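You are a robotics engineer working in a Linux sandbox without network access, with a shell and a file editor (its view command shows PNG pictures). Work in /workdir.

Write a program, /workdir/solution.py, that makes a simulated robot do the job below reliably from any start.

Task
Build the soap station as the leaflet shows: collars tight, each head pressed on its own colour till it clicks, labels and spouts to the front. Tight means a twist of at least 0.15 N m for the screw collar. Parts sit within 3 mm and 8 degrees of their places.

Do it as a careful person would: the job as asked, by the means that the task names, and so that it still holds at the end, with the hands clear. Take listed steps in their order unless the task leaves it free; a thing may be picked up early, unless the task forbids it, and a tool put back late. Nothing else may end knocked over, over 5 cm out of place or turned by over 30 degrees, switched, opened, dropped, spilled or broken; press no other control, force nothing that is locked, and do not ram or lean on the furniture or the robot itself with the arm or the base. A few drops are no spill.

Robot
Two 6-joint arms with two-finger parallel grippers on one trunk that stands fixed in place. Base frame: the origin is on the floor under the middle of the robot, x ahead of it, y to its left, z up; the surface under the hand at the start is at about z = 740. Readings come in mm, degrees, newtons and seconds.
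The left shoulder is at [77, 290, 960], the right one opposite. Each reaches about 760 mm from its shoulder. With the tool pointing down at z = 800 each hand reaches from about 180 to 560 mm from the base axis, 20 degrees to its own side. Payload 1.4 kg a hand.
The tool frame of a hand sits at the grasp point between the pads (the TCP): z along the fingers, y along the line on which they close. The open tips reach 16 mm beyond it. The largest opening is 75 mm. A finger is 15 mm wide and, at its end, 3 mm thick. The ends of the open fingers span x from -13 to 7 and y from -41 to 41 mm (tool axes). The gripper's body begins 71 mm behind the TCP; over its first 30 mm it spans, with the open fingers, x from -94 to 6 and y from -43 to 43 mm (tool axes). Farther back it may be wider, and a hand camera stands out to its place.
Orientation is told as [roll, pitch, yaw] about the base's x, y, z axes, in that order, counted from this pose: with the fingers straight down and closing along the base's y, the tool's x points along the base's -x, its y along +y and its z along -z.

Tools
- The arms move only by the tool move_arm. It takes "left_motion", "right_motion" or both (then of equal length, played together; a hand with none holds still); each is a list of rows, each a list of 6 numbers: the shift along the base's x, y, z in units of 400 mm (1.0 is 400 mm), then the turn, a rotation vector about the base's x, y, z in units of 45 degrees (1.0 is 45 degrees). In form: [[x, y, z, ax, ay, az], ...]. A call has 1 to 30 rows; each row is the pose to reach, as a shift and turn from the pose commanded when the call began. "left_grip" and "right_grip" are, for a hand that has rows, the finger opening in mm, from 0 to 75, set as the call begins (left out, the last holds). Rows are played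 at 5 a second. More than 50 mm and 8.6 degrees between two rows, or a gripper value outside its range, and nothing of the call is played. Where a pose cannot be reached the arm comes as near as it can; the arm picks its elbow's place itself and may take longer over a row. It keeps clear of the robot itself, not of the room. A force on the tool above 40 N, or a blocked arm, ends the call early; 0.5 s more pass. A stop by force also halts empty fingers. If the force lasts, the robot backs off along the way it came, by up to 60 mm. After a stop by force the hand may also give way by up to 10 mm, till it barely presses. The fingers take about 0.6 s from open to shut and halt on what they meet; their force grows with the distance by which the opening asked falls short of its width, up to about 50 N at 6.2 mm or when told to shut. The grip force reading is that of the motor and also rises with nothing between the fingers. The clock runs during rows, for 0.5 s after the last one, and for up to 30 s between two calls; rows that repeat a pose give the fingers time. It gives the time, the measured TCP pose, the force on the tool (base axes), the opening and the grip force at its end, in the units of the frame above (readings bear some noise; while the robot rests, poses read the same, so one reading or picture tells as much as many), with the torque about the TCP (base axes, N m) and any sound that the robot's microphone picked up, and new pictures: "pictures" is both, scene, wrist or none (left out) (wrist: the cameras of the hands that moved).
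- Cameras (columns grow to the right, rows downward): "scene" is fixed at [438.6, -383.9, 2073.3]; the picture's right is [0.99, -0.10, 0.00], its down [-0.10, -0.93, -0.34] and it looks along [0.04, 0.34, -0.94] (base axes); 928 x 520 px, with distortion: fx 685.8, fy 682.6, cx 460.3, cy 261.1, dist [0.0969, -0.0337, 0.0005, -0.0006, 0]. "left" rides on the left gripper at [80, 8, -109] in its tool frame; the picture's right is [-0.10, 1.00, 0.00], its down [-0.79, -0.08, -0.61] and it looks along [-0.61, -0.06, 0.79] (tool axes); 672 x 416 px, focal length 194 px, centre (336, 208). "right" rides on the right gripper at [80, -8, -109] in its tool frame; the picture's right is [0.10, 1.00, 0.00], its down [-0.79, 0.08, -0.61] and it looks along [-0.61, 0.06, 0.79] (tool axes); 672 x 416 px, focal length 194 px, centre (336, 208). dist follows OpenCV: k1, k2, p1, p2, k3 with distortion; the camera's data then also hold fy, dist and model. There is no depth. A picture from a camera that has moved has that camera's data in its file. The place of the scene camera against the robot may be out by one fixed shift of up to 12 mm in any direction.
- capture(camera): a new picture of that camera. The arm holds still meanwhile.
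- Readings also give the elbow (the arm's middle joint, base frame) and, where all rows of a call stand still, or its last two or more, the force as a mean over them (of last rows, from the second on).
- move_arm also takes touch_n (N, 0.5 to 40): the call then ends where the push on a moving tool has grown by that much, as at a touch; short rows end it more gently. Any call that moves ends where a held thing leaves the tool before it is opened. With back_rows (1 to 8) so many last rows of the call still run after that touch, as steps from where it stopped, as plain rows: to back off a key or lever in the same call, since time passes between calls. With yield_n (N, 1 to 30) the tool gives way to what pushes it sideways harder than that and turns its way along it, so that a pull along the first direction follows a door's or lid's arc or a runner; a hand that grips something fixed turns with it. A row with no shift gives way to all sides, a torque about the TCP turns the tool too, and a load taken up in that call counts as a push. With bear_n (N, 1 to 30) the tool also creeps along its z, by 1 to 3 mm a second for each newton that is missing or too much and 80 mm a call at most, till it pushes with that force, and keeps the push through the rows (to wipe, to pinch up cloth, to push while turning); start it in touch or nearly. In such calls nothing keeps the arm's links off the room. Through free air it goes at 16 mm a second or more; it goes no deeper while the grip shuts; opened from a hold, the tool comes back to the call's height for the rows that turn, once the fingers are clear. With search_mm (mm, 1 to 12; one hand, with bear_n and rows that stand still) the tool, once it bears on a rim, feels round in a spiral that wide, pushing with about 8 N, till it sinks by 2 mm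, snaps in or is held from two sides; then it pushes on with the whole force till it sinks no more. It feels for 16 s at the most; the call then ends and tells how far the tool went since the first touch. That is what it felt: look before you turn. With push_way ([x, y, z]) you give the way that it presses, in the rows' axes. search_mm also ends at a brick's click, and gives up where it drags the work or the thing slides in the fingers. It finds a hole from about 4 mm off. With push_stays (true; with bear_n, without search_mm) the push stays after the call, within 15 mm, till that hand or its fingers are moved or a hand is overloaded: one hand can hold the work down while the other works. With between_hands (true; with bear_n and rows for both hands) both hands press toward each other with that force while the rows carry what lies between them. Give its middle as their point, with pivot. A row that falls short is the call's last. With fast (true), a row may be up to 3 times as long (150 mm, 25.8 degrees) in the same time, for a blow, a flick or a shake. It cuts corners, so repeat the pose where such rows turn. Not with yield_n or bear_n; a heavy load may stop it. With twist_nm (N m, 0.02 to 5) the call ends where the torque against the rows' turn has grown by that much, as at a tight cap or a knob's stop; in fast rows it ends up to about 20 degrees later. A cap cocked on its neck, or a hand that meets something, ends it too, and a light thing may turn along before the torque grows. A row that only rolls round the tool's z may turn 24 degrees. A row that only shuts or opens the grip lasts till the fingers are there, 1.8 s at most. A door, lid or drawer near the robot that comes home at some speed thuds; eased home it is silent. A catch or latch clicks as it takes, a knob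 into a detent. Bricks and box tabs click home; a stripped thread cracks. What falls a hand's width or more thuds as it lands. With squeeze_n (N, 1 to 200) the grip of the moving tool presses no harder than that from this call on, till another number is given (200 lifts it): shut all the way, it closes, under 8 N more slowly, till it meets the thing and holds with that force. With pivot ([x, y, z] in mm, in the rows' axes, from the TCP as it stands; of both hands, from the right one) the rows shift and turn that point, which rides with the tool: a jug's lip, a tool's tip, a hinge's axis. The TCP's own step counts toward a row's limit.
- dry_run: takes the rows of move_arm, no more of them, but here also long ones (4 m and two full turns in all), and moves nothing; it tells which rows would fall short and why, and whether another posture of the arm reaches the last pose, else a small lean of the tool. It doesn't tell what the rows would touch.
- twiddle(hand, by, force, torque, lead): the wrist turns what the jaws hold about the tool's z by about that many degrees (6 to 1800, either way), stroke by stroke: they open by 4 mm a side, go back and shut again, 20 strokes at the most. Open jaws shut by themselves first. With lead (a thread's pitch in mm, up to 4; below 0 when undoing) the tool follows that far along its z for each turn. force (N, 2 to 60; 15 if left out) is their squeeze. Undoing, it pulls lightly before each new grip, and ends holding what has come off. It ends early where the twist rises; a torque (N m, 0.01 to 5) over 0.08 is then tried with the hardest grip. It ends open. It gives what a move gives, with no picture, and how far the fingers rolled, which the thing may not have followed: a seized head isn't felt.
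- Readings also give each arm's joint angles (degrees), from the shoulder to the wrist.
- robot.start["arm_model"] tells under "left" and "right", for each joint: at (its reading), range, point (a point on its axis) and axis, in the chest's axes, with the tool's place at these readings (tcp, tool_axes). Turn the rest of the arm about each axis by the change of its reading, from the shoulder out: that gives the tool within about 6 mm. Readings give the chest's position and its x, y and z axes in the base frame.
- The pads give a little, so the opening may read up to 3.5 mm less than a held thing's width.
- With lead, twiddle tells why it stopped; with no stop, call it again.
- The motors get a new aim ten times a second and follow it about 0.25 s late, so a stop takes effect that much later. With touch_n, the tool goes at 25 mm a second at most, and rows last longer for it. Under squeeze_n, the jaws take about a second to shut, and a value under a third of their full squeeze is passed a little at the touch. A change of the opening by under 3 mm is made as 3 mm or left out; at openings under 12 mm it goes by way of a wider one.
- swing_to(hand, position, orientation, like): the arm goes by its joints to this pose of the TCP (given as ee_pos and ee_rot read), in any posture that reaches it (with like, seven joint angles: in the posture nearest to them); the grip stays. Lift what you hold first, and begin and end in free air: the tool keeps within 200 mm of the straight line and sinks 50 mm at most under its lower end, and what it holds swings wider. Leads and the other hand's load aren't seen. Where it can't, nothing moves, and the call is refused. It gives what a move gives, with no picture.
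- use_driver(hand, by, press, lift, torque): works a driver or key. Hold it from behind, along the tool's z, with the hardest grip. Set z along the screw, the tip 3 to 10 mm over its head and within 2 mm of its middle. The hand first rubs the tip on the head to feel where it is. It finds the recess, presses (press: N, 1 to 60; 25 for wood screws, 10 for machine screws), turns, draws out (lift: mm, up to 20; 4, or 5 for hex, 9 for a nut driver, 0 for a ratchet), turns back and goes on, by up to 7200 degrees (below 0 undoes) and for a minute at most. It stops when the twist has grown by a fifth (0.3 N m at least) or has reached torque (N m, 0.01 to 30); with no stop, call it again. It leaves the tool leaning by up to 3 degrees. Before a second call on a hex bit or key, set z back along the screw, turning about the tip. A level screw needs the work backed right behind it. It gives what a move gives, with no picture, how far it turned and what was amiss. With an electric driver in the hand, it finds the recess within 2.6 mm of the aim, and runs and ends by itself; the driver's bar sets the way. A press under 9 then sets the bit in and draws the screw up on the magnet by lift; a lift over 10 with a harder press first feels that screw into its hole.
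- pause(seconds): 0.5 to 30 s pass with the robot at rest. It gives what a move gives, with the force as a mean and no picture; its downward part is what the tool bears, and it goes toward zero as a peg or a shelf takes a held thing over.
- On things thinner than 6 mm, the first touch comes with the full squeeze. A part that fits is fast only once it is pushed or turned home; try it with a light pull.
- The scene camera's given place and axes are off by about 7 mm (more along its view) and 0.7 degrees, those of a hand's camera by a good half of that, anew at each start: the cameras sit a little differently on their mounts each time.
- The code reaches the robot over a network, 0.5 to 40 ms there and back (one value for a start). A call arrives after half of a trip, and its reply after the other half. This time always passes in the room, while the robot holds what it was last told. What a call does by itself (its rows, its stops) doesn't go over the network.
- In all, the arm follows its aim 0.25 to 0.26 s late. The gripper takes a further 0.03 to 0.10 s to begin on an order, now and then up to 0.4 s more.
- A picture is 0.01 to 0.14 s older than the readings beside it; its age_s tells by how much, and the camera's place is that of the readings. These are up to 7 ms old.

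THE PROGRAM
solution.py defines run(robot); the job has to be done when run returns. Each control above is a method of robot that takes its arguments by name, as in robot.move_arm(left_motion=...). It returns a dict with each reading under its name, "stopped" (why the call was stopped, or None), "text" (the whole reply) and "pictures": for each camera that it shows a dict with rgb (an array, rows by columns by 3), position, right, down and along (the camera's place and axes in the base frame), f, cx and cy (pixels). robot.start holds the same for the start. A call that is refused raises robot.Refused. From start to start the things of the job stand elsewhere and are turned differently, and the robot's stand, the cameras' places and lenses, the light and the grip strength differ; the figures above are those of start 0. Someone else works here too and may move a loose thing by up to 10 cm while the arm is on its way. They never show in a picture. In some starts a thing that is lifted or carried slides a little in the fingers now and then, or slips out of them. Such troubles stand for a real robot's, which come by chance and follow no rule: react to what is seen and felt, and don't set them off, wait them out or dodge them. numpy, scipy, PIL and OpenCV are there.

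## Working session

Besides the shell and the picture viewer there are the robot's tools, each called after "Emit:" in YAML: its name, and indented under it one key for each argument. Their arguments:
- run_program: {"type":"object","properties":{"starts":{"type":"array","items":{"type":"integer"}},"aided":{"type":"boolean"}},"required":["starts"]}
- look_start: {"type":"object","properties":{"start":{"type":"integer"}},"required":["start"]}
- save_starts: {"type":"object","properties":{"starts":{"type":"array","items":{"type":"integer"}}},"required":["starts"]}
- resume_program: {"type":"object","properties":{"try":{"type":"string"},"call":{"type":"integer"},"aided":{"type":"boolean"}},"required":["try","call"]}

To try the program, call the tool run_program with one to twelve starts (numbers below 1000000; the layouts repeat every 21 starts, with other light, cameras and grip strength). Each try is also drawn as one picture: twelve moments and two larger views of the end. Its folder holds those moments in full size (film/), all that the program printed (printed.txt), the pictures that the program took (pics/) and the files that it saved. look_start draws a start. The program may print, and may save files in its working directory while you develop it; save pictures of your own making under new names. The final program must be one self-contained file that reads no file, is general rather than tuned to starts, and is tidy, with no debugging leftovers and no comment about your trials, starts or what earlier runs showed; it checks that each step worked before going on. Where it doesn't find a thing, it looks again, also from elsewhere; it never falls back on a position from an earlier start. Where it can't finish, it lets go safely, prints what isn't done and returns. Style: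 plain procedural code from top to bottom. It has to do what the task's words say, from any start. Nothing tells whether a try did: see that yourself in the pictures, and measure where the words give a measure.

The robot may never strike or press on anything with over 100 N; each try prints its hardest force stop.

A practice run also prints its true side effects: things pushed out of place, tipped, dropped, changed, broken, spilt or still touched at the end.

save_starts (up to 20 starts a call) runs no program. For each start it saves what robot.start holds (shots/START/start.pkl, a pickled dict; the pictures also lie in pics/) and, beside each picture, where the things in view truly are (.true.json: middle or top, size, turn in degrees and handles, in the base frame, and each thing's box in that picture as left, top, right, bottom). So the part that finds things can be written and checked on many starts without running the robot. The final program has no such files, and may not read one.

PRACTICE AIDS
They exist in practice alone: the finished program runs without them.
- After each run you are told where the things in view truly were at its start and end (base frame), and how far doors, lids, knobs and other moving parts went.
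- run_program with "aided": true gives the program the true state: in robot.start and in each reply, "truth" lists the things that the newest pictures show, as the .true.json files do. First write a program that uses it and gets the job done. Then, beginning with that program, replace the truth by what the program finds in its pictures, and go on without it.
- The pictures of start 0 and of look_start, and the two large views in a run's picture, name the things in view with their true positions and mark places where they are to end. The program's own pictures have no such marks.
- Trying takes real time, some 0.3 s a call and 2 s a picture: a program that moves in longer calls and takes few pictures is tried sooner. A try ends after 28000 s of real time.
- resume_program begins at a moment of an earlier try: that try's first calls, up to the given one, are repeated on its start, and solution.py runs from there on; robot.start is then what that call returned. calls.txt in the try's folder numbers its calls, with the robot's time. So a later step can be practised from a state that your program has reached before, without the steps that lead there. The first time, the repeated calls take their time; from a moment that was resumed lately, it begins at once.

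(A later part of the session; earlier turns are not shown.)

Emit:
run_program:
  starts: [4,22,9,16]
  aided: true

```text
start 4: the program ran to its end; ended at 985 s after 619 calls; force stops 1, the hardest at 43 N; side effects: none; picture: runs/023_start4/film.png
truly, at the start (base frame, mm): soap station holder middle [395.0, 94.0, 799.0], turned -92.0 degrees; locking bar middle [547.0, 98.0, 757.0], turned -81.0 degrees; soap bottle middle [538.0, 466.0, 799.0], turned 133.0 degrees; pump insert middle [524.0, -126.0, 808.0], turned -57.0 degrees; lotion bottle middle [527.0, 282.0, 799.0], turned -61.0 degrees; pump insert middle [557.0, -177.0, 808.0], turned -57.0 degrees; gel bottle middle [474.0, 374.0, 799.0], turned -7.0 degrees; pump insert middle [589.0, -227.0, 808.0], turned -57.0 degrees; screw collar middle [295.0, -79.0, 749.0], turned 115.0 degrees; pump head middle [390.0, 293.0, 749.0], turned -96.0 degrees; screw collar middle [441.0, -153.0, 749.0], turned -5.0 degrees; pump head middle [293.0, 258.0, 749.0], turned -52.0 degrees; screw collar middle [264.0, -256.0, 749.0], turned 72.0 degrees; pump head middle [395.0, 569.0, 749.0], turned -65.0 degrees; bar rest middle [547.0, 98.0, 746.0], turned -81.0 degrees; pump holder middle [557.0, -177.0, 790.0], turned -57.0 degrees
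truly, at the end (base frame, mm): soap station holder middle [395.0, 94.0, 799.0], turned -92.0 degrees; locking bar middle [395.0, 95.0, 848.0], turned -92.0 degrees; soap bottle middle [398.0, 169.0, 811.0], turned -92.0 degrees; lotion bottle middle [395.0, 93.0, 811.0], turned -92.0 degrees; pump insert middle [396.0, 93.0, 838.0], turned -55.0 degrees; gel bottle middle [393.0, 18.0, 811.0], turned -92.0 degrees; pump insert middle [398.0, 169.0, 838.0], turned -43.0 degrees; screw collar middle [398.0, 169.0, 867.0], turned 103.0 degrees; pump head middle [384.0, 170.0, 901.0], turned -92.0 degrees; screw collar middle [393.0, 18.0, 867.0], turned -2.0 degrees; pump head middle [382.0, 94.0, 901.0], turned -93.0 degrees; screw collar middle [395.0, 93.0, 867.0], turned 64.0 degrees; pump head middle [379.0, 19.0, 901.0], turned -92.0 degrees; pump holder middle [557.0, -177.0, 790.0], turned -57.0 degrees
591 TRUE pump head on holder [-474.7  -16.6] foot 30.0 yaw 27 tilt 0
    591 fit teal head 1 0.68 32 [ 0.4 -0.   0.2  0.4  0.1  0.4]
591 press 
591 line_up [-40.9 431.1 912.   38.1  19.2   0.3]
    593 TRUE pump head on holder [ 73.6 -15.4] foot 182.0 yaw -1 tilt 1
    593 fit teal head 1 0.66 31 [-0.1  0.  -0.2  0.1 -0.  -0. ]
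    593 fit holder 13 0.52 1052 [ 0.2  0.2  0.4 -0.4  0.7  1.1]
    593 fit teal bottle 2 0.56 113 [ 0.3 -0.  -0.1  0.3  0.1  0. ]
      595 z 192.7 lag [-2.6  0.9 -8.2] yaw 38 F [2.7, -2.2, 0.7] Mz -0.04 op 26.0   
      596 z 188.5 lag [-3.1  1.3 -9.4] yaw 38 F [2.9, -2.9, 1.3] Mz -0.02 op 26.0   
      597 z 189.9 lag [-0.9 -0.3 -5. ] yaw 38 F [-3.4, 3.0, -1.2] Mz -0.03 op 26.0   
      598 z 188.2 lag [ 0.3  0.3 -3.7] yaw 39 F [-0.4, -0.1, -1.3] Mz 0.03 op 26.0   
      599 z 184.3 lag [ 0.4  0.6 -4.6] yaw 38 F [4.2, -3.8, 0.5] Mz 0.0 op 26.0   
      600 z 183.9 lag [ 0.   0.3 -2. ] yaw 39 F [3.7, -3.1, 1.1] Mz -0.01 op 26.0   
      601 z 180.5 lag [ 0.1  0.2 -2.4] yaw 39 F [2.0, -1.8, -0.3] Mz -0.02 op 26.0   
      602 z 179.2 lag [ 0.1 -0.7 -0.6] yaw 39 F [0.4, -0.5, -0.2] Mz 0.01 op 26.0   
      603 z 176.8 lag [ 0.7 -0.2 -0.1] yaw 39 F [1.4, -0.6, 1.3] Mz 0.02 op 26.0   
      604 z 175.0 lag [ 0.8 -1.   1.2] yaw 39 F [4.1, -3.7, 6.3] Mz -0.01 op 26.0   
      605 z 174.2 lag [ 0.9 -0.4  3.4] yaw 39 F [3.5, -2.6, 8.5] Mz -0.01 op 26.0   
      606 z 173.4 lag [ 0.7 -1.   5.6] yaw 39 F [-0.9, 1.2, 11.5] Mz 0.01 op 26.0   
      607 z 171.7 lag [ 1.4 -0.7  6.9] yaw 39 F [-0.8, 0.3, 15.6] Mz 0.05 op 26.0   
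      608 z 170.3 lag [ 2.1 -0.4  8.5] yaw 39 F [-0.3, -0.3, 16.8] Mz 0.04 op 26.0   
      609 z 169.7 lag [ 1.3 -0.9 10.9] yaw 39 F [-3.6, 2.3, 17.4] Mz 0.01 op 26.0   
      610 z 168.8 lag [ 1.1 -0.7 13. ] yaw 39 F [-1.3, 0.6, 23.4] Mz -0.02 op 26.0   
      611 z 166.4 lag [ 0.7  0.1 13.6] yaw 38 F [-3.4, 2.2, 26.3] Mz 0.01 op 26.0   
      612 z 164.7 lag [ 0.2  0.5 14.9] yaw 38 F [-3.0, 1.6, 25.9] Mz 0.03 op 26.0   
      613 z 161.9 lag [ 0.   0.8 15.1] yaw 38 F [-2.9, 2.2, 29.6] Mz 0.03 op 26.0   
      614 z 160.5 lag [-0.4  2.  16.7] yaw 38 F [-4.7, 2.9, 32.7] Mz 0.08 op 26.0  snap 
      615 z 170.8 lag [ 2.3 -1.7 -0. ] yaw 38 F [-3.9, 2.8, -0.2] Mz -0.01 op 26.0   
615 release 
617 check 
    618 TRUE pump head on holder [ 75.5 -13.4] foot 152.0 yaw 0 tilt 0
    618 fit holder 13 0.51 977 [ 0.1  0.2  0.3  0.5 -0.1  0.9]
    618 fit teal head 1 0.71 50 [-0.4  0.3 -0.5  0.2  1.2 -1.4]
619 END 985 s; fitted 13

start 22: the program ran to its end; ended at 104 s after 54 calls; force stops 0; side effects: none; picture: runs/023_start22/film.png
truly, at the start (base frame, mm): soap station holder middle [428.0, 101.0, 799.0], turned -93.0 degrees; locking bar middle [552.0, 123.0, 757.0], turned -89.0 degrees; soap bottle middle [317.0, 323.0, 799.0], turned 109.0 degrees; pump insert middle [575.0, -117.0, 808.0], turned -73.0 degrees; lotion bottle middle [609.0, 594.0, 799.0], turned -46.0 degrees; pump insert middle [593.0, -175.0, 808.0], turned -73.0 degrees; gel bottle middle [613.0, 300.0, 799.0], turned 91.0 degrees; pump insert middle [611.0, -232.0, 808.0], turned -73.0 degrees; screw collar middle [484.0, -105.0, 749.0], turned 117.0 degrees; pump head middle [431.0, 276.0, 749.0], turned -106.0 degrees; screw collar middle [402.0, -84.0, 749.0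], turned -102.0 degrees; pump head middle [515.0, 342.0, 749.0], turned 110.0 degrees; screw collar middle [467.0, -248.0, 749.0], turned -60.0 degrees; pump head middle [450.0, 553.0, 749.0], turned 40.0 degrees; pump holder middle [593.0, -175.0, 790.0], turned -73.0 degrees
truly, at the end (base frame, mm): soap station holder middle [428.0, 101.0, 799.0], turned -93.0 degrees; locking bar middle [552.0, 123.0, 757.0], turned -89.0 degrees; soap bottle middle [317.0, 323.0, 799.0], turned 109.0 degrees; pump insert middle [575.0, -117.0, 808.0], turned -73.0 degrees; lotion bottle middle [609.0, 594.0, 799.0], turned -46.0 degrees; pump insert middle [593.0, -175.0, 808.0], turned -73.0 degrees; gel bottle middle [613.0, 300.0, 799.0], turned 91.0 degrees; pump insert middle [611.0, -232.0, 808.0], turned -73.0 degrees; screw collar middle [484.0, -105.0, 749.0], turned 117.0 degrees; pump head middle [431.0, 276.0, 749.0], turned -106.0 degrees; screw collar middle [402.0, -84.0, 749.0], turned -102.0 degrees; pump head middle [515.0, 342.0, 749.0], turned 110.0 degrees; screw collar middle [467.0, -248.0, 749.0], turned -60.0 degrees; pump head middle [450.0, 553.0, 749.0], turned 40.0 degrees
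0 survey 
Not done: the front of the teal bottle can't be seen
54 END 104 s; fitted 0

start 9: the program ran to its end; ended at 1548 s after 911 calls; force stops 0; side effects: none; picture: runs/023_start9/film.png
truly, at the start (base frame, mm): soap station holder middle [365.0, -143.0, 799.0], turned -75.0 degrees; locking bar middle [555.0, -154.0, 757.0], turned -100.0 degrees; soap bottle middle [539.0, 51.0, 799.0], turned 21.0 degrees; pump insert middle [630.0, -354.0, 808.0], turned -125.0 degrees; lotion bottle middle [533.0, 322.0, 799.0], turned 71.0 degrees; pump insert middle [596.0, -403.0, 808.0], turned -125.0 degrees; gel bottle middle [540.0, 159.0, 799.0], turned -30.0 degrees; pump insert middle [561.0, -452.0, 808.0], turned -125.0 degrees; screw collar middle [306.0, -364.0, 749.0], turned -164.0 degrees; pump head middle [448.0, 61.0, 749.0], turned -117.0 degrees; screw collar middle [447.0, -345.0, 749.0], turned -65.0 degrees; pump head middle [416.0, 159.0, 749.0], turned -83.0 degrees; screw collar middle [363.0, -385.0, 749.0], turned -82.0 degrees; pump head middle [437.0, 294.0, 749.0], turned 154.0 degrees; bar rest middle [555.0, -154.0, 746.0], turned -100.0 degrees; pump holder middle [596.0, -403.0, 790.0], turned -125.0 degrees
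truly, at the end (base frame, mm): soap station holder middle [394.0, -108.0, 799.0], turned -49.0 degrees; locking bar middle [471.0, 105.0, 780.0], turned -29.0 degrees; soap bottle middle [388.0, 108.0, 778.0], turned -28.0 degrees; pump insert middle [402.0, 131.0, 783.0], turned -36.0 degrees; lotion bottle middle [453.0, 72.0, 782.0], turned -29.0 degrees; pump insert middle [467.0, 96.0, 782.0], turned -30.0 degrees; gel bottle middle [519.0, 33.0, 769.0], turned -26.0 degrees; pump insert middle [531.0, 57.0, 771.0], turned -31.0 degrees; screw collar middle [481.0, 121.0, 782.0], turned 152.0 degrees; pump head middle [450.0, 100.0, 749.0], turned -92.0 degrees; screw collar middle [416.0, 155.0, 787.0], turned -31.0 degrees; pump head middle [416.0, 159.0, 749.0], turned -83.0 degrees; screw collar middle [543.0, 83.0, 774.0], turned -27.0 degrees; pump head middle [562.0, 116.0, 789.0], turned -30.0 degrees; pump holder middle [596.0, -403.0, 790.0], turned -125.0 degrees
.7   
      599 z 169.7 lag [41.6  8.4 37.2] yaw -19 F [-5.7, -1.2, 22.3] Mz -0.02 op 25.7   
      600 z 168.9 lag [43.6  8.7 39.4] yaw -20 F [-3.9, 1.0, 22.9] Mz 0.01 op 25.7   
      601 z 168.8 lag [45.8  8.8 42.3] yaw -20 F [-4.5, 1.8, 22.3] Mz -0.08 op 25.7   
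      602 z 168.3 lag [48.1 10.1 44.8] yaw -20 F [-4.4, -0.4, 23.0] Mz 0.04 op 25.7   
      603 z 167.7 lag [50.3 11.  47.2] yaw -20 F [-4.2, -0.8, 23.3] Mz 0.04 op 25.7   
      604 z 167.3 lag [52.1 10.9 49.7] yaw -21 F [-2.6, -0.5, 24.4] Mz 0.03 op 25.7   
      605 z 179.1 lag [11.6  0.3  4.5] yaw -16 F [2.4, 0.7, -3.3] Mz -0.03 op 25.5   
      606 z 213.2 lag [-2.   0.8 -3.3] yaw -16 F [0.5, 0.8, -6.9] Mz -0.04 op 25.5   
606 line_up [ 14.3 332.1 917.2 -14.5  40.   -0.2]
    608 TRUE pump head on holder [ 70.  -20.8] foot 187.0 yaw -3 tilt 17
    608 fit teal head 1 0.36 28 [-2.4  0.6 -2.7 -0.4 -0.8 -1.4]
    608 fit holder 11 0.14 650 [ 0.4 -0.2  0.1  1.8  0.9 -2.6]
Trouble: the station is not where it was
608 state 978 s cpu 78
608 set_down 
    610 TRUE pump head on holder [-54.3 269.8] foot 41.0 yaw 14 tilt 64
    610 fit teal head 1 0.04 24 [ 1.  -0.1 -0.1 -0.   0.4  7.9]
610 lower 
      611 z 60.4 lag [ 7.4 -0.9  7.2] yaw 11 F [-2.6, -3.9, 3.1] Mz 0.08 op 25.5   
      612 z 57.2 lag [ 6.7 -0.1  7. ] yaw 10 F [-5.4, -6.0, 2.1] Mz 0.04 op 25.5   
      613 z 48.0 lag [ 2.5 -0.4  0.8] yaw 9 F [1.1, 1.2, 0.0] Mz 0.06 op 25.5   
      614 z 45.1 lag [-0.  -0.1  0.9] yaw 8 F [5.1, 2.8, 1.2] Mz 0.02 op 25.5   
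      615 z 43.4 lag [-0.2  1.1  2.2] yaw 7 F [-7.1, -6.3, 1.5] Mz -0.02 op 25.5   
      616 z 41.5 lag [0.3 1.6 3.3] yaw 7 F [5.0, 4.5, 3.6] Mz -0.04 op 25.5   
      617 z 40.9 lag [2.5 2.  6.7] yaw 8 F [4.3, 3.7, 6.2] Mz -0.13 op 25.5   
      618 z 41.6 lag [1.6 2.1 1.7] yaw 8 F [6.8, 6.7, 0.6] Mz -0.08 op 25.5   
618 release 
620 take right teal head w27 [ 40.  650.7 764.  -10.4  41.2   0.7] in thing [60.9 40.   0. ]
    622 TRUE pump head on holder [-58.8 273.7] foot 20.0 yaw 19 tilt 89
622 take_stock 
Trouble: the teal head is no longer where it was
622 state 998 s cpu 79
622 search teal head
Trouble: the teal head is nowhere to be seen
694 state 1132 s cpu 85
694 search teal head
Trouble: the teal head is nowhere to be seen
766 state 1268 s cpu 92
766 search teal head
Trouble: the teal head is nowhere to be seen
838 state 1405 s cpu 98
838 search teal head
Trouble: the teal head is nowhere to be seen
Not done: the teal head is nowhere to be seen
911 END 1548 s; fitted 10

start 16: the program ran to its end; ended at 1682 s after 1000 calls; force stops 0; side effects: none; picture: runs/023_start16/film.png
truly, at the start (base frame, mm): soap station holder middle [418.0, -198.0, 799.0], turned -86.0 degrees; locking bar middle [543.0, -184.0, 757.0], turned -77.0 degrees; soap bottle middle [671.0, 87.0, 799.0], turned -94.0 degrees; pump insert middle [581.0, -403.0, 808.0], turned -87.0 degrees; lotion bottle middle [253.0, -160.0, 799.0], turned -116.0 degrees; pump insert middle [584.0, -463.0, 808.0], turned -87.0 degrees; gel bottle middle [542.0, 98.0, 799.0], turned 19.0 degrees; pump insert middle [587.0, -523.0, 808.0], turned -87.0 degrees; screw collar middle [455.0, -415.0, 749.0], turned -109.0 degrees; pump head middle [314.0, -35.0, 749.0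], turned 58.0 degrees; screw collar middle [359.0, -388.0, 749.0], turned -140.0 degrees; pump head middle [464.0, 22.0, 749.0], turned -115.0 degrees; screw collar middle [272.0, -547.0, 749.0], turned 133.0 degrees; pump head middle [307.0, 196.0, 749.0], turned -33.0 degrees; pump holder middle [584.0, -463.0, 790.0], turned -87.0 degrees; bar rest middle [543.0, -184.0, 746.0], turned -77.0 degrees
truly, at the end (base frame, mm): soap station holder middle [418.0, -198.0, 799.0], turned -86.0 degrees; locking bar middle [400.0, 70.0, 762.0], turned 156.0 degrees; soap bottle middle [449.0, 5.0, 764.0], turned -29.0 degrees; pump insert middle [327.0, 88.0, 764.0], turned -26.0 degrees; lotion bottle middle [383.0, 34.0, 764.0], turned -116.0 degrees; pump insert middle [462.0, 29.0, 764.0], turned -29.0 degrees; gel bottle middle [315.0, 63.0, 764.0], turned -26.0 degrees; pump insert middle [395.0, 59.0, 764.0], turned 177.0 degrees; screw collar middle [476.0, 53.0, 764.0], turned -29.0 degrees; pump head middle [314.0, -35.0, 749.0], turned 58.0 degrees; screw collar middle [408.0, 84.0, 764.0], turned -26.0 degrees; pump head middle [278.0, 172.0, 749.0], turned -108.0 degrees; screw collar middle [340.0, 113.0, 764.0], turned 154.0 degrees; pump head middle [355.0, 145.0, 777.0], turned -26.0 degrees; pump holder middle [584.0, -463.0, 790.0], turned -87.0 degrees; bar rest middle [548.0, -198.0, 746.0], turned -76.0 degrees
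 
      623 z 163.2 lag [52.9  1.2 34.2] yaw -3 F [6.0, 0.6, 13.5] Mz 0.03 op 26.0   
      624 z 162.0 lag [54.3  1.4 36. ] yaw -3 F [7.1, 0.1, 13.4] Mz 0.04 op 26.0   
      625 z 160.3 lag [56.1  1.4 37.3] yaw -3 F [7.4, -1.0, 13.8] Mz 0.08 op 25.9   
      626 z 158.8 lag [58.1  1.  38.7] yaw -3 F [7.4, -0.1, 14.5] Mz 0.0 op 25.9   
      627 z 156.9 lag [59.9  1.5 39.8] yaw -3 F [7.4, -1.3, 15.3] Mz 0.07 op 25.9   
      628 z 185.5 lag [25.7 -0.7 11.4] yaw -3 F [0.7, -0.3, -0.9] Mz -0.01 op 25.9   
      629 z 212.3 lag [ 1.   1.4 -3.7] yaw -5 F [-0.5, 0.4, -4.7] Mz -0.06 op 25.9   
629 line_up [  4.7 367.6 913.3  -2.7  32.4  -0.2]
    631 TRUE pump head on holder [ 71. -17.] foot 185.0 yaw 0 tilt 36
    631 fit teal head 1 0.18 21 [ 2.4 -0.1  2.6  0.2  0.5  7.2]
    631 fit holder 11 0.08 886 [-0.5 -0.2 -0.8  6.5 -3.  -3.6]
Trouble: the station is not where it was
631 state 998 s cpu 76
631 set_down 
    633 TRUE pump head on holder [-405.5  -78.9] foot 33.0 yaw 63 tilt 88
    633 fit teal head 1 0.09 30 [ 1.1 -0.  -0.1  0.   0.3 -1.6]
633 lower 
      634 z 45.5 lag [-0.7 -4.2 -0.3] yaw -8 F [-4.4, -7.0, -0.1] Mz -0.05 op 26.0   
      635 z 44.8 lag [-0.4 -3.1  1.9] yaw -8 F [0.9, 3.2, 4.9] Mz -0.05 op 26.0   
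      636 z 43.7 lag [-0.7 -2.1  3.8] yaw -8 F [-2.9, -6.2, 5.3] Mz 0.0 op 26.0   
      637 z 41.9 lag [ 0.8 -0.2  5. ] yaw -8 F [-2.4, -5.3, 7.7] Mz 0.04 op 26.0   
      638 z 38.3 lag [1.2 1.5 4.4] yaw -8 F [-1.3, -1.2, 9.3] Mz -0.02 op 26.0   
      639 z 35.1 lag [2.1 2.4 4.2] yaw -8 F [-2.5, -6.4, 9.0] Mz 0.01 op 26.0   
      640 z 33.7 lag [2.5 2.7 6.8] yaw -8 F [-3.5, -6.5, 13.1] Mz -0.03 op 25.8   
      641 z 34.9 lag [3.3 3.  2.2] yaw -8 F [1.3, 4.0, 8.1] Mz 0.02 op 25.9   
641 release 
643 take right teal head w27 [ 63.3 570.8 762.6 -21.2  30.3   0.1] in thing [75.7 30.   0. ]
    645 TRUE pump head on holder [-403.3  -76.1] foot 29.0 yaw 61 tilt 82
645 take_stock 
Trouble: the teal head is no longer where it was
645 state 1019 s cpu 77
645 search teal head
Trouble: the teal head is nowhere to be seen
719 state 1165 s cpu 83
719 search teal head
Trouble: the teal head is nowhere to be seen
789 state 1293 s cpu 89
789 search teal head
Trouble: the teal head is nowhere to be seen
859 state 1421 s cpu 96
859 search teal head
Trouble: the teal head is nowhere to be seen
929 state 1549 s cpu 103
929 search teal head
Trouble: the teal head is nowhere to be seen
Not done: the teal head is nowhere to be seen
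1000 END 1682 s; fitted 10
```

```bash
cd /workdir
grep -n "Trouble\|^[0-9]* take \|^[0-9]* press" runs/023_start9/printed.txt | head -40 | cut -c1-170; echo; awk '/^[0-9]+ press/{f=1} f{print; if(++n>36) exit}' runs/023_start9/printed.txt | cut -c1-150
```

```text
3:46 take left teal bottle w48 [-16.7 500.  814.1 -14.8  40.    0. ] in thing [ 0. 40.  0.]
40:83 take left orange bottle w48 [  1.9 479.3 814.9  68.4  30.    0. ] in thing [ 0. 30.  0.]
75:114 take left purple bottle w48 [-27.9 544.1 814.1  49.   40.    0. ] in thing [ 0. 40.  0.]
113:147 take right bar w42.0 [ 15.6 515.3 765.4  63.6  15.    0. ] in thing [ 0. 15.  0.]
150:181 take right insert 1 w13 [-17.4 520.  863.5 -28.5  30.    0. ] in thing [-100.8   30.     0. ]
192:217 take right insert 2 w13 [-11.6 541.3 863.5  -4.3  30.    0. ] in thing [-70.7  30.    0. ]
234:253 take right insert 3 w13 [ -6.  567.8 862.8 -20.   40.    0. ] in thing [-81.  40.   0.]
278:295 take right collar 3 w33 [-16.  312.8 761.5 -65.7   0.    0. ] in thing [-90.   0.   0.]
358:370 take right collar 1 w33 [-15.2 253.4 761.5 -60.4   0.    0. ] in thing [-75.   0.   0.]
438:445 take right collar 2 w33 [ -7.  388.1 761.5 -36.2   0.    0. ] in thing [-45.   0.   0.]
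518:520 take left teal head w27 [ -3.4 377.9 762.5 -83.5 -10.    0. ] in thing [119.8 -10.    0. ]
542:547 take right teal head w27 [ 40.  647.9 762.3   5.   40.    0. ] in thing [76. 40.  0.]
554:571 press 
596:Trouble: the station is not where it was
611:620 take right teal head w27 [ 40.  650.7 764.  -10.4  41.2   0.7] in thing [60.9 40.   0. ]
614:Trouble: the teal head is no longer where it was
617:Trouble: the teal head is nowhere to be seen
620:Trouble: the teal head is nowhere to be seen
623:Trouble: the teal head is nowhere to be seen
626:Trouble: the teal head is nowhere to be seen

571 press 
571 line_up [ 14.3 332.2 917.1 -14.4  39.9  -0.1]
    573 TRUE pump head on holder [ 72.5 -15.3] foot 190.0 yaw 1 tilt 1
    573 fit teal head 1 0.7 29 [-0.1  0.1  0.1 -0.1  0.  -0.1]
    573 fit holder 11 0.43 616 [ 1.3 -0.1 -0.2  1.   3.  -0.6]
    573 fit teal bottle 2 0.51 111 [-0.1  0.1 -0.5 -0.2 -1.3  0. ]
      575 z 203.5 lag [-1.2  0.8 -1. ] yaw -15 F [-0.6, -1.0, 2.0] Mz 0.09 op 25.7   
      576 z 201.3 lag [-1.3  0.9 -0.2] yaw -15 F [-0.8, -0.2, 2.6] Mz 0.04 op 25.7   
      577 z 198.6 lag [0.1 0.3 0.1] yaw -15 F [-0.7, -0.2, 1.6] Mz 0.03 op 25.7   
      578 z 195.6 lag [-0.4  0.2  0. ] yaw -15 F [-0.1, 0.4, 2.3] Mz 0.05 op 25.7   
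      579 z 193.2 lag [-0.5  0.4  0.6] yaw -15 F [-0.5, 0.2, 1.9] Mz 0.03 op 25.7   
      580 z 189.9 lag [ 0.9 -0.9  0.3] yaw -15 F [-0.5, 0.3, 1.0] Mz 0.03 op 25.7   
      581 z 185.9 lag [ 0.6 -1.  -0.7] yaw -15 F [-0.4, 0.6, 1.8] Mz -0.05 op 25.7   
      582 z 185.3 lag [ 3.2 -0.1  1.8] yaw -16 F [-2.4, 0.2, 4.3] Mz 0.04 op 25.7   
      583 z 181.8 lag [ 2.4 -0.2  1.2] yaw -16 F [-0.8, -0.5, 1.6] Mz -0.01 op 25.7   
      584 z 179.5 lag [3.2 0.  2. ] yaw -16 F [-0.8, 0.2, 4.6] Mz 0.01 op 25.7   
      585 z 179.6 lag [5.9 1.1 5.1] yaw -16 F [-3.6, -1.6, 4.9] Mz 0.01 op 25.7   
      586 z 178.5 lag [7.3 1.  7. ] yaw -16 F [-5.8, -1.2, 15.6] Mz 0.01 op 25.7   
      587 z 177.9 lag [8.1 1.3 9.4] yaw -16 F [-5.7, -0.8, 16.6] Mz 0.03 op 25.7   
      588 z 178.3 lag [11.7  2.1 12.7] yaw -16 F [-6.6, -1.5, 17.3] Mz 0.02 op 25.7   
      589 z 178.0 lag [16.2  2.7 15.5] yaw -17 F [-6.0, -1.1, 17.0] Mz 0.05 op 25.7   
      590 z 176.5 lag [18.4  2.8 16.9] yaw -17 F [-6.2, 0.2, 17.8] Mz 0.01 op 25.7   
      591 z 175.5 lag [21.3  3.9 18.9] yaw -17 F [-6.7, -0.7, 17.2] Mz 0.0 op 25.7   
      592 z 174.9 lag [22.8  4.  21.4] yaw -17 F [-6.4, -0.9, 21.6] Mz 0.0 op 25.7   
      593 z 174.7 lag [26.2  4.9 24.2] yaw -18 F [-8.0, -1.5, 23.4] Mz -0.05 op 25.7   
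      594 z 174.1 lag [29.   5.5 26.5] yaw -18 F [-7.2, -2.0, 22.8] Mz -0.02 op 25.7   
      595 z 173.3 lag [31.7  6.4 28.8] yaw -18 F [-6.5, -1.7, 23.0] Mz 0.02 op 25.7   
      596 z 173.0 lag [33.9  6.6 31.5] yaw -19 F [-7.2, -0.5, 23.3] Mz -0.02 op 25.7   
      597 z 172.2 lag [36.8  7.4 33.7] yaw -19 F [-5.6, -1.4, 23.0] Mz -0.02 op 25.7   
      598 z 171.2 lag [38.5  7.6 35.7] yaw -19 F [-5.9, -0.3, 22.1] Mz -0.02 op 25.7   
      599 z 169.7 lag [41.6  8.4 37.2] yaw -19 F [-5.7, -1.2, 22.3] Mz -0.02 op 25.7   
      600 z 168.9 lag [43.6  8.7 39.4] yaw -20 F [-3.9, 1.0, 22.9] Mz 0.01 op 25.7   
      601 z 168.8 lag [45.8  8.8 42.3] yaw -20 F [-4.5, 1.8, 22.3] Mz -0.08 op 25.7   
      602 z 168.3 lag [48.1 10.1 44.8] yaw -20 F [-4.4, -0.4, 23.0] Mz 0.04 op 25.7   
      603 z 167.7 lag [50.3 11.  47.2] yaw -20 F [-4.2, -0.8, 23.3] Mz 0.04 op 25.7   
      604 z 167.3 lag [52.1 10.9 49.7] yaw -21 F [-2.6, -0.5, 24.4] Mz 0.03 op 25.7   
      605 z 179.1 lag [11.6  0.3  4.5] yaw -16 F [2.4, 0.7, -3.3] Mz -0.03 op 25.5   
```

```bash
cd /workdir && grep -n "Trouble\|^[0-9]* take \|^[0-9]* press" runs/023_start16/printed.txt | head -17 | cut -c1-170; echo; awk '/^[0-9]+ press/{f=1} f{print; if(++n>30) exit}' runs/023_start16/printed.txt | cut -c1-150; grep "snap\|Trouble\|line_up" runs/023_start4/printed.txt | tail -8 | cut -c1-170
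```

```text
3:43 take left teal bottle w48 [-22.3 525.2 812.   41.2  60.    0. ] in thing [ 0. 60.  0.]
38:74 take right orange bottle w48 [ 35.4 242.7 816.  -61.7   0.    0. ] in thing [90.  0.  0.]
73:106 take left purple bottle w24 [-18.8 648.6 850.2   0.3  50.    0. ] in thing [76.1 50.   0. ]
108:138 take right bar w42.0 [ 13.6 504.8 764.   89.8   0.    0. ] in thing [0. 0. 0.]
136:Trouble: the station is not where it was
154:181 take right bar w42.0 [ 13.6 504.2 764.6 -90.   -0.1  -0.2] in thing [-180.    0.    0.]
191:215 take right insert 3 w13 [-10.8 533.9 863.5   4.1  30.    0. ] in thing [-100.8   30.     0. ]
233:251 take right insert 1 w13 [-22.2 573.8 862.8 -14.5  40.    0. ] in thing [-130.7   40.     0. ]
275:287 take right insert 2 w13 [-16.7 550.4 862.8 -10.   40.    0. ] in thing [-120.8   40.     0. ]
317:323 take right collar 3 w33 [-48.  329.3 761.5  97.    0.    0. ] in thing [45.  0.  0.]
399:399 take right collar 1 w33 [-15.5 317.9 761.5 -71.4   0.    0. ] in thing [-90.   0.   0.]
479:474 take right collar 2 w33 [-15.4 416.7 762.5  19.8  10.    0. ] in thing [ 0. 10.  0.]
559:548 take right teal head w27 [ 63.  566.9 763.   -5.5  30.    0. ] in thing [90.8 30.   0. ]
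567:559 press 
646:Trouble: the station is not where it was
661:643 take right teal head w27 [ 63.3 570.8 762.6 -21.2  30.3   0.1] in thing [75.7 30.   0. ]
664:Trouble: the teal head is no longer where it was

559 press 
559 line_up [  4.7 367.9 915.   -1.3  29.5  -0.2]
    561 TRUE pump head on holder [ 74.  -16.2] foot 192.0 yaw 0 tilt 1
    561 fit teal head 1 0.72 29 [ 0.   0.   0.2 -0.2 -0.   0. ]
    561 fit holder 11 0.51 981 [-0.2 -0.2 -0.1  0.5  0.6  0.3]
    561 fit teal bottle 2 0.52 129 [ 0.5  0.  -0.1  0.1 -1.  -0. ]
      563 z 204.0 lag [-0.6  0.1  0.5] yaw -1 F [0.7, 0.3, 1.2] Mz -0.01 op 26.0   
      564 z 200.3 lag [-1.  -0.2 -0.2] yaw -1 F [0.3, 1.7, 1.4] Mz 0.0 op 26.0   
      565 z 198.6 lag [-0.9 -0.1  1.1] yaw -1 F [-0.8, 0.9, 0.9] Mz -0.01 op 26.0   
      566 z 194.4 lag [-0.1  0.2 -0.1] yaw -1 F [1.3, 0.4, 0.3] Mz 0.03 op 26.0   
      567 z 191.3 lag [-0.1  1.  -0.2] yaw -1 F [-2.5, -1.3, 1.0] Mz 0.02 op 26.0   
      568 z 188.5 lag [-0.2 -0.5 -0. ] yaw -1 F [0.7, 0.8, 1.3] Mz -0.05 op 26.0   
      569 z 186.0 lag [ 0.2 -0.7  0.4] yaw -1 F [-0.5, -0.3, 3.0] Mz 0.01 op 26.0   
      570 z 182.8 lag [ 0.1 -0.2  0.3] yaw -1 F [-1.2, -0.2, 0.8] Mz -0.01 op 26.0   
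      571 z 181.3 lag [ 1.2 -1.   1.7] yaw -1 F [1.4, 0.7, 1.8] Mz -0.01 op 26.0   
      572 z 177.7 lag [ 0.3 -0.8  1.1] yaw -1 F [0.7, 0.2, 2.2] Mz -0.01 op 26.0   
      573 z 177.3 lag [ 3.3 -0.2  3.8] yaw -1 F [-0.6, 0.1, 7.6] Mz 0.02 op 26.0   
      574 z 176.6 lag [ 4.8 -0.1  6.1] yaw -1 F [-2.5, 0.8, 14.3] Mz 0.04 op 26.0   
      575 z 175.6 lag [ 5.3 -0.3  8. ] yaw -1 F [-4.8, 0.7, 16.8] Mz 0.01 op 26.0   
      576 z 173.8 lag [5.2 0.1 9.2] yaw -1 F [-6.5, -0.2, 18.0] Mz 0.04 op 26.0   
      577 z 171.4 lag [ 5.2 -0.2  9.8] yaw -1 F [-7.0, -0.1, 20.9] Mz -0.02 op 26.0   
      578 z 169.7 lag [ 4.7 -0.3 11.1] yaw -1 F [-6.5, 0.5, 22.4] Mz 0.01 op 26.0   
      579 z 168.3 lag [ 5.3 -0.3 12.7] yaw -1 F [-10.7, -0.3, 27.0] Mz 0.0 op 26.0   
      580 z 167.8 lag [11.   0.6 15.2] yaw -1 F [-9.7, -0.9, 29.5] Mz 0.07 op 26.0   
      581 z 167.1 lag [13.9  0.3 17.6] yaw -1 F [-9.8, 0.3, 30.9] Mz 0.03 op 26.0   
      582 z 167.3 lag [22.6  1.  20.8] yaw -1 F [-8.5, 0.7, 28.1] Mz 0.01 op 26.0   
      583 z 167.0 lag [28.7  1.8 23.5] yaw -1 F [-6.4, -1.2, 26.4] Mz -0.02 op 26.0   
      584 z 166.0 lag [34.8  1.7 25.5] yaw -2 F [-3.3, 0.3, 23.2] Mz 0.03 op 26.0   
      585 z 165.2 lag [37.2  1.6 27.7] yaw -1 F [-5.6, -0.6, 25.7] Mz 0.02 op 26.0   
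      586 z 164.6 lag [41.1  2.5 30. ] yaw -2 F [-2.7, -0.4, 24.8] Mz 0.01 op 26.0   
      587 z 163.8 lag [45.2  2.9 32.3] yaw -2 F [-3.2, -0.5, 25.3] Mz -0.03 op 26.0   
365 line_up [ 49.5 510.4 881.1  39.4  28.7  -0.3]
442 line_up [  43.8  455.7  878.1 -105.7  -10.6    0. ]
518 line_up [-21.6 358.4 914.2  18.4   9.6   0.1]
      538 z 167.1 lag [-1.3  0.4 12.1] yaw 19 F [-0.6, -0.1, 26.0] Mz 0.0 op 26.0  snap 
553 line_up [-32.1 390.5 912.1  44.2  10.7   0. ]
      576 z 170.3 lag [0. 0. 0.] yaw 44 F [-1.9, 1.6, 14.4] Mz 0.01 op 25.7 stopped in row 4 (left hand): the force on the tool passed its limit at 43 N (the readings are
591 line_up [-40.9 431.1 912.   38.1  19.2   0.3]
      614 z 160.5 lag [-0.4  2.  16.7] yaw 38 F [-4.7, 2.9, 32.7] Mz 0.08 op 26.0  snap 
```

```bash
cd /workdir; ls; wc -l src/*.py dev/*.py
```

```text
build.py
dev
pics
runs
shots
solution.py
src
start0
tmp
   183 src/10_poses.py
   193 src/20_shapes.py
   263 src/30_fit.py
   167 src/40_find.py
   250 src/50_motion.py
   137 src/55_survey.py
   158 src/60_plan.py
   358 src/70_job.py
    37 dev/aid.py
    27 dev/bundle.py
    13 dev/cal0.py
  1723 dev/core.py
    18 dev/e1.py
    55 dev/e2.py
    24 dev/ex.py
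    21 dev/geo0.py
    46 dev/kin.py
    27 dev/log.py
    22 dev/m.py
    13 dev/off.py
   142 dev/vis.py
    21 dev/z.py
  3898 total
```

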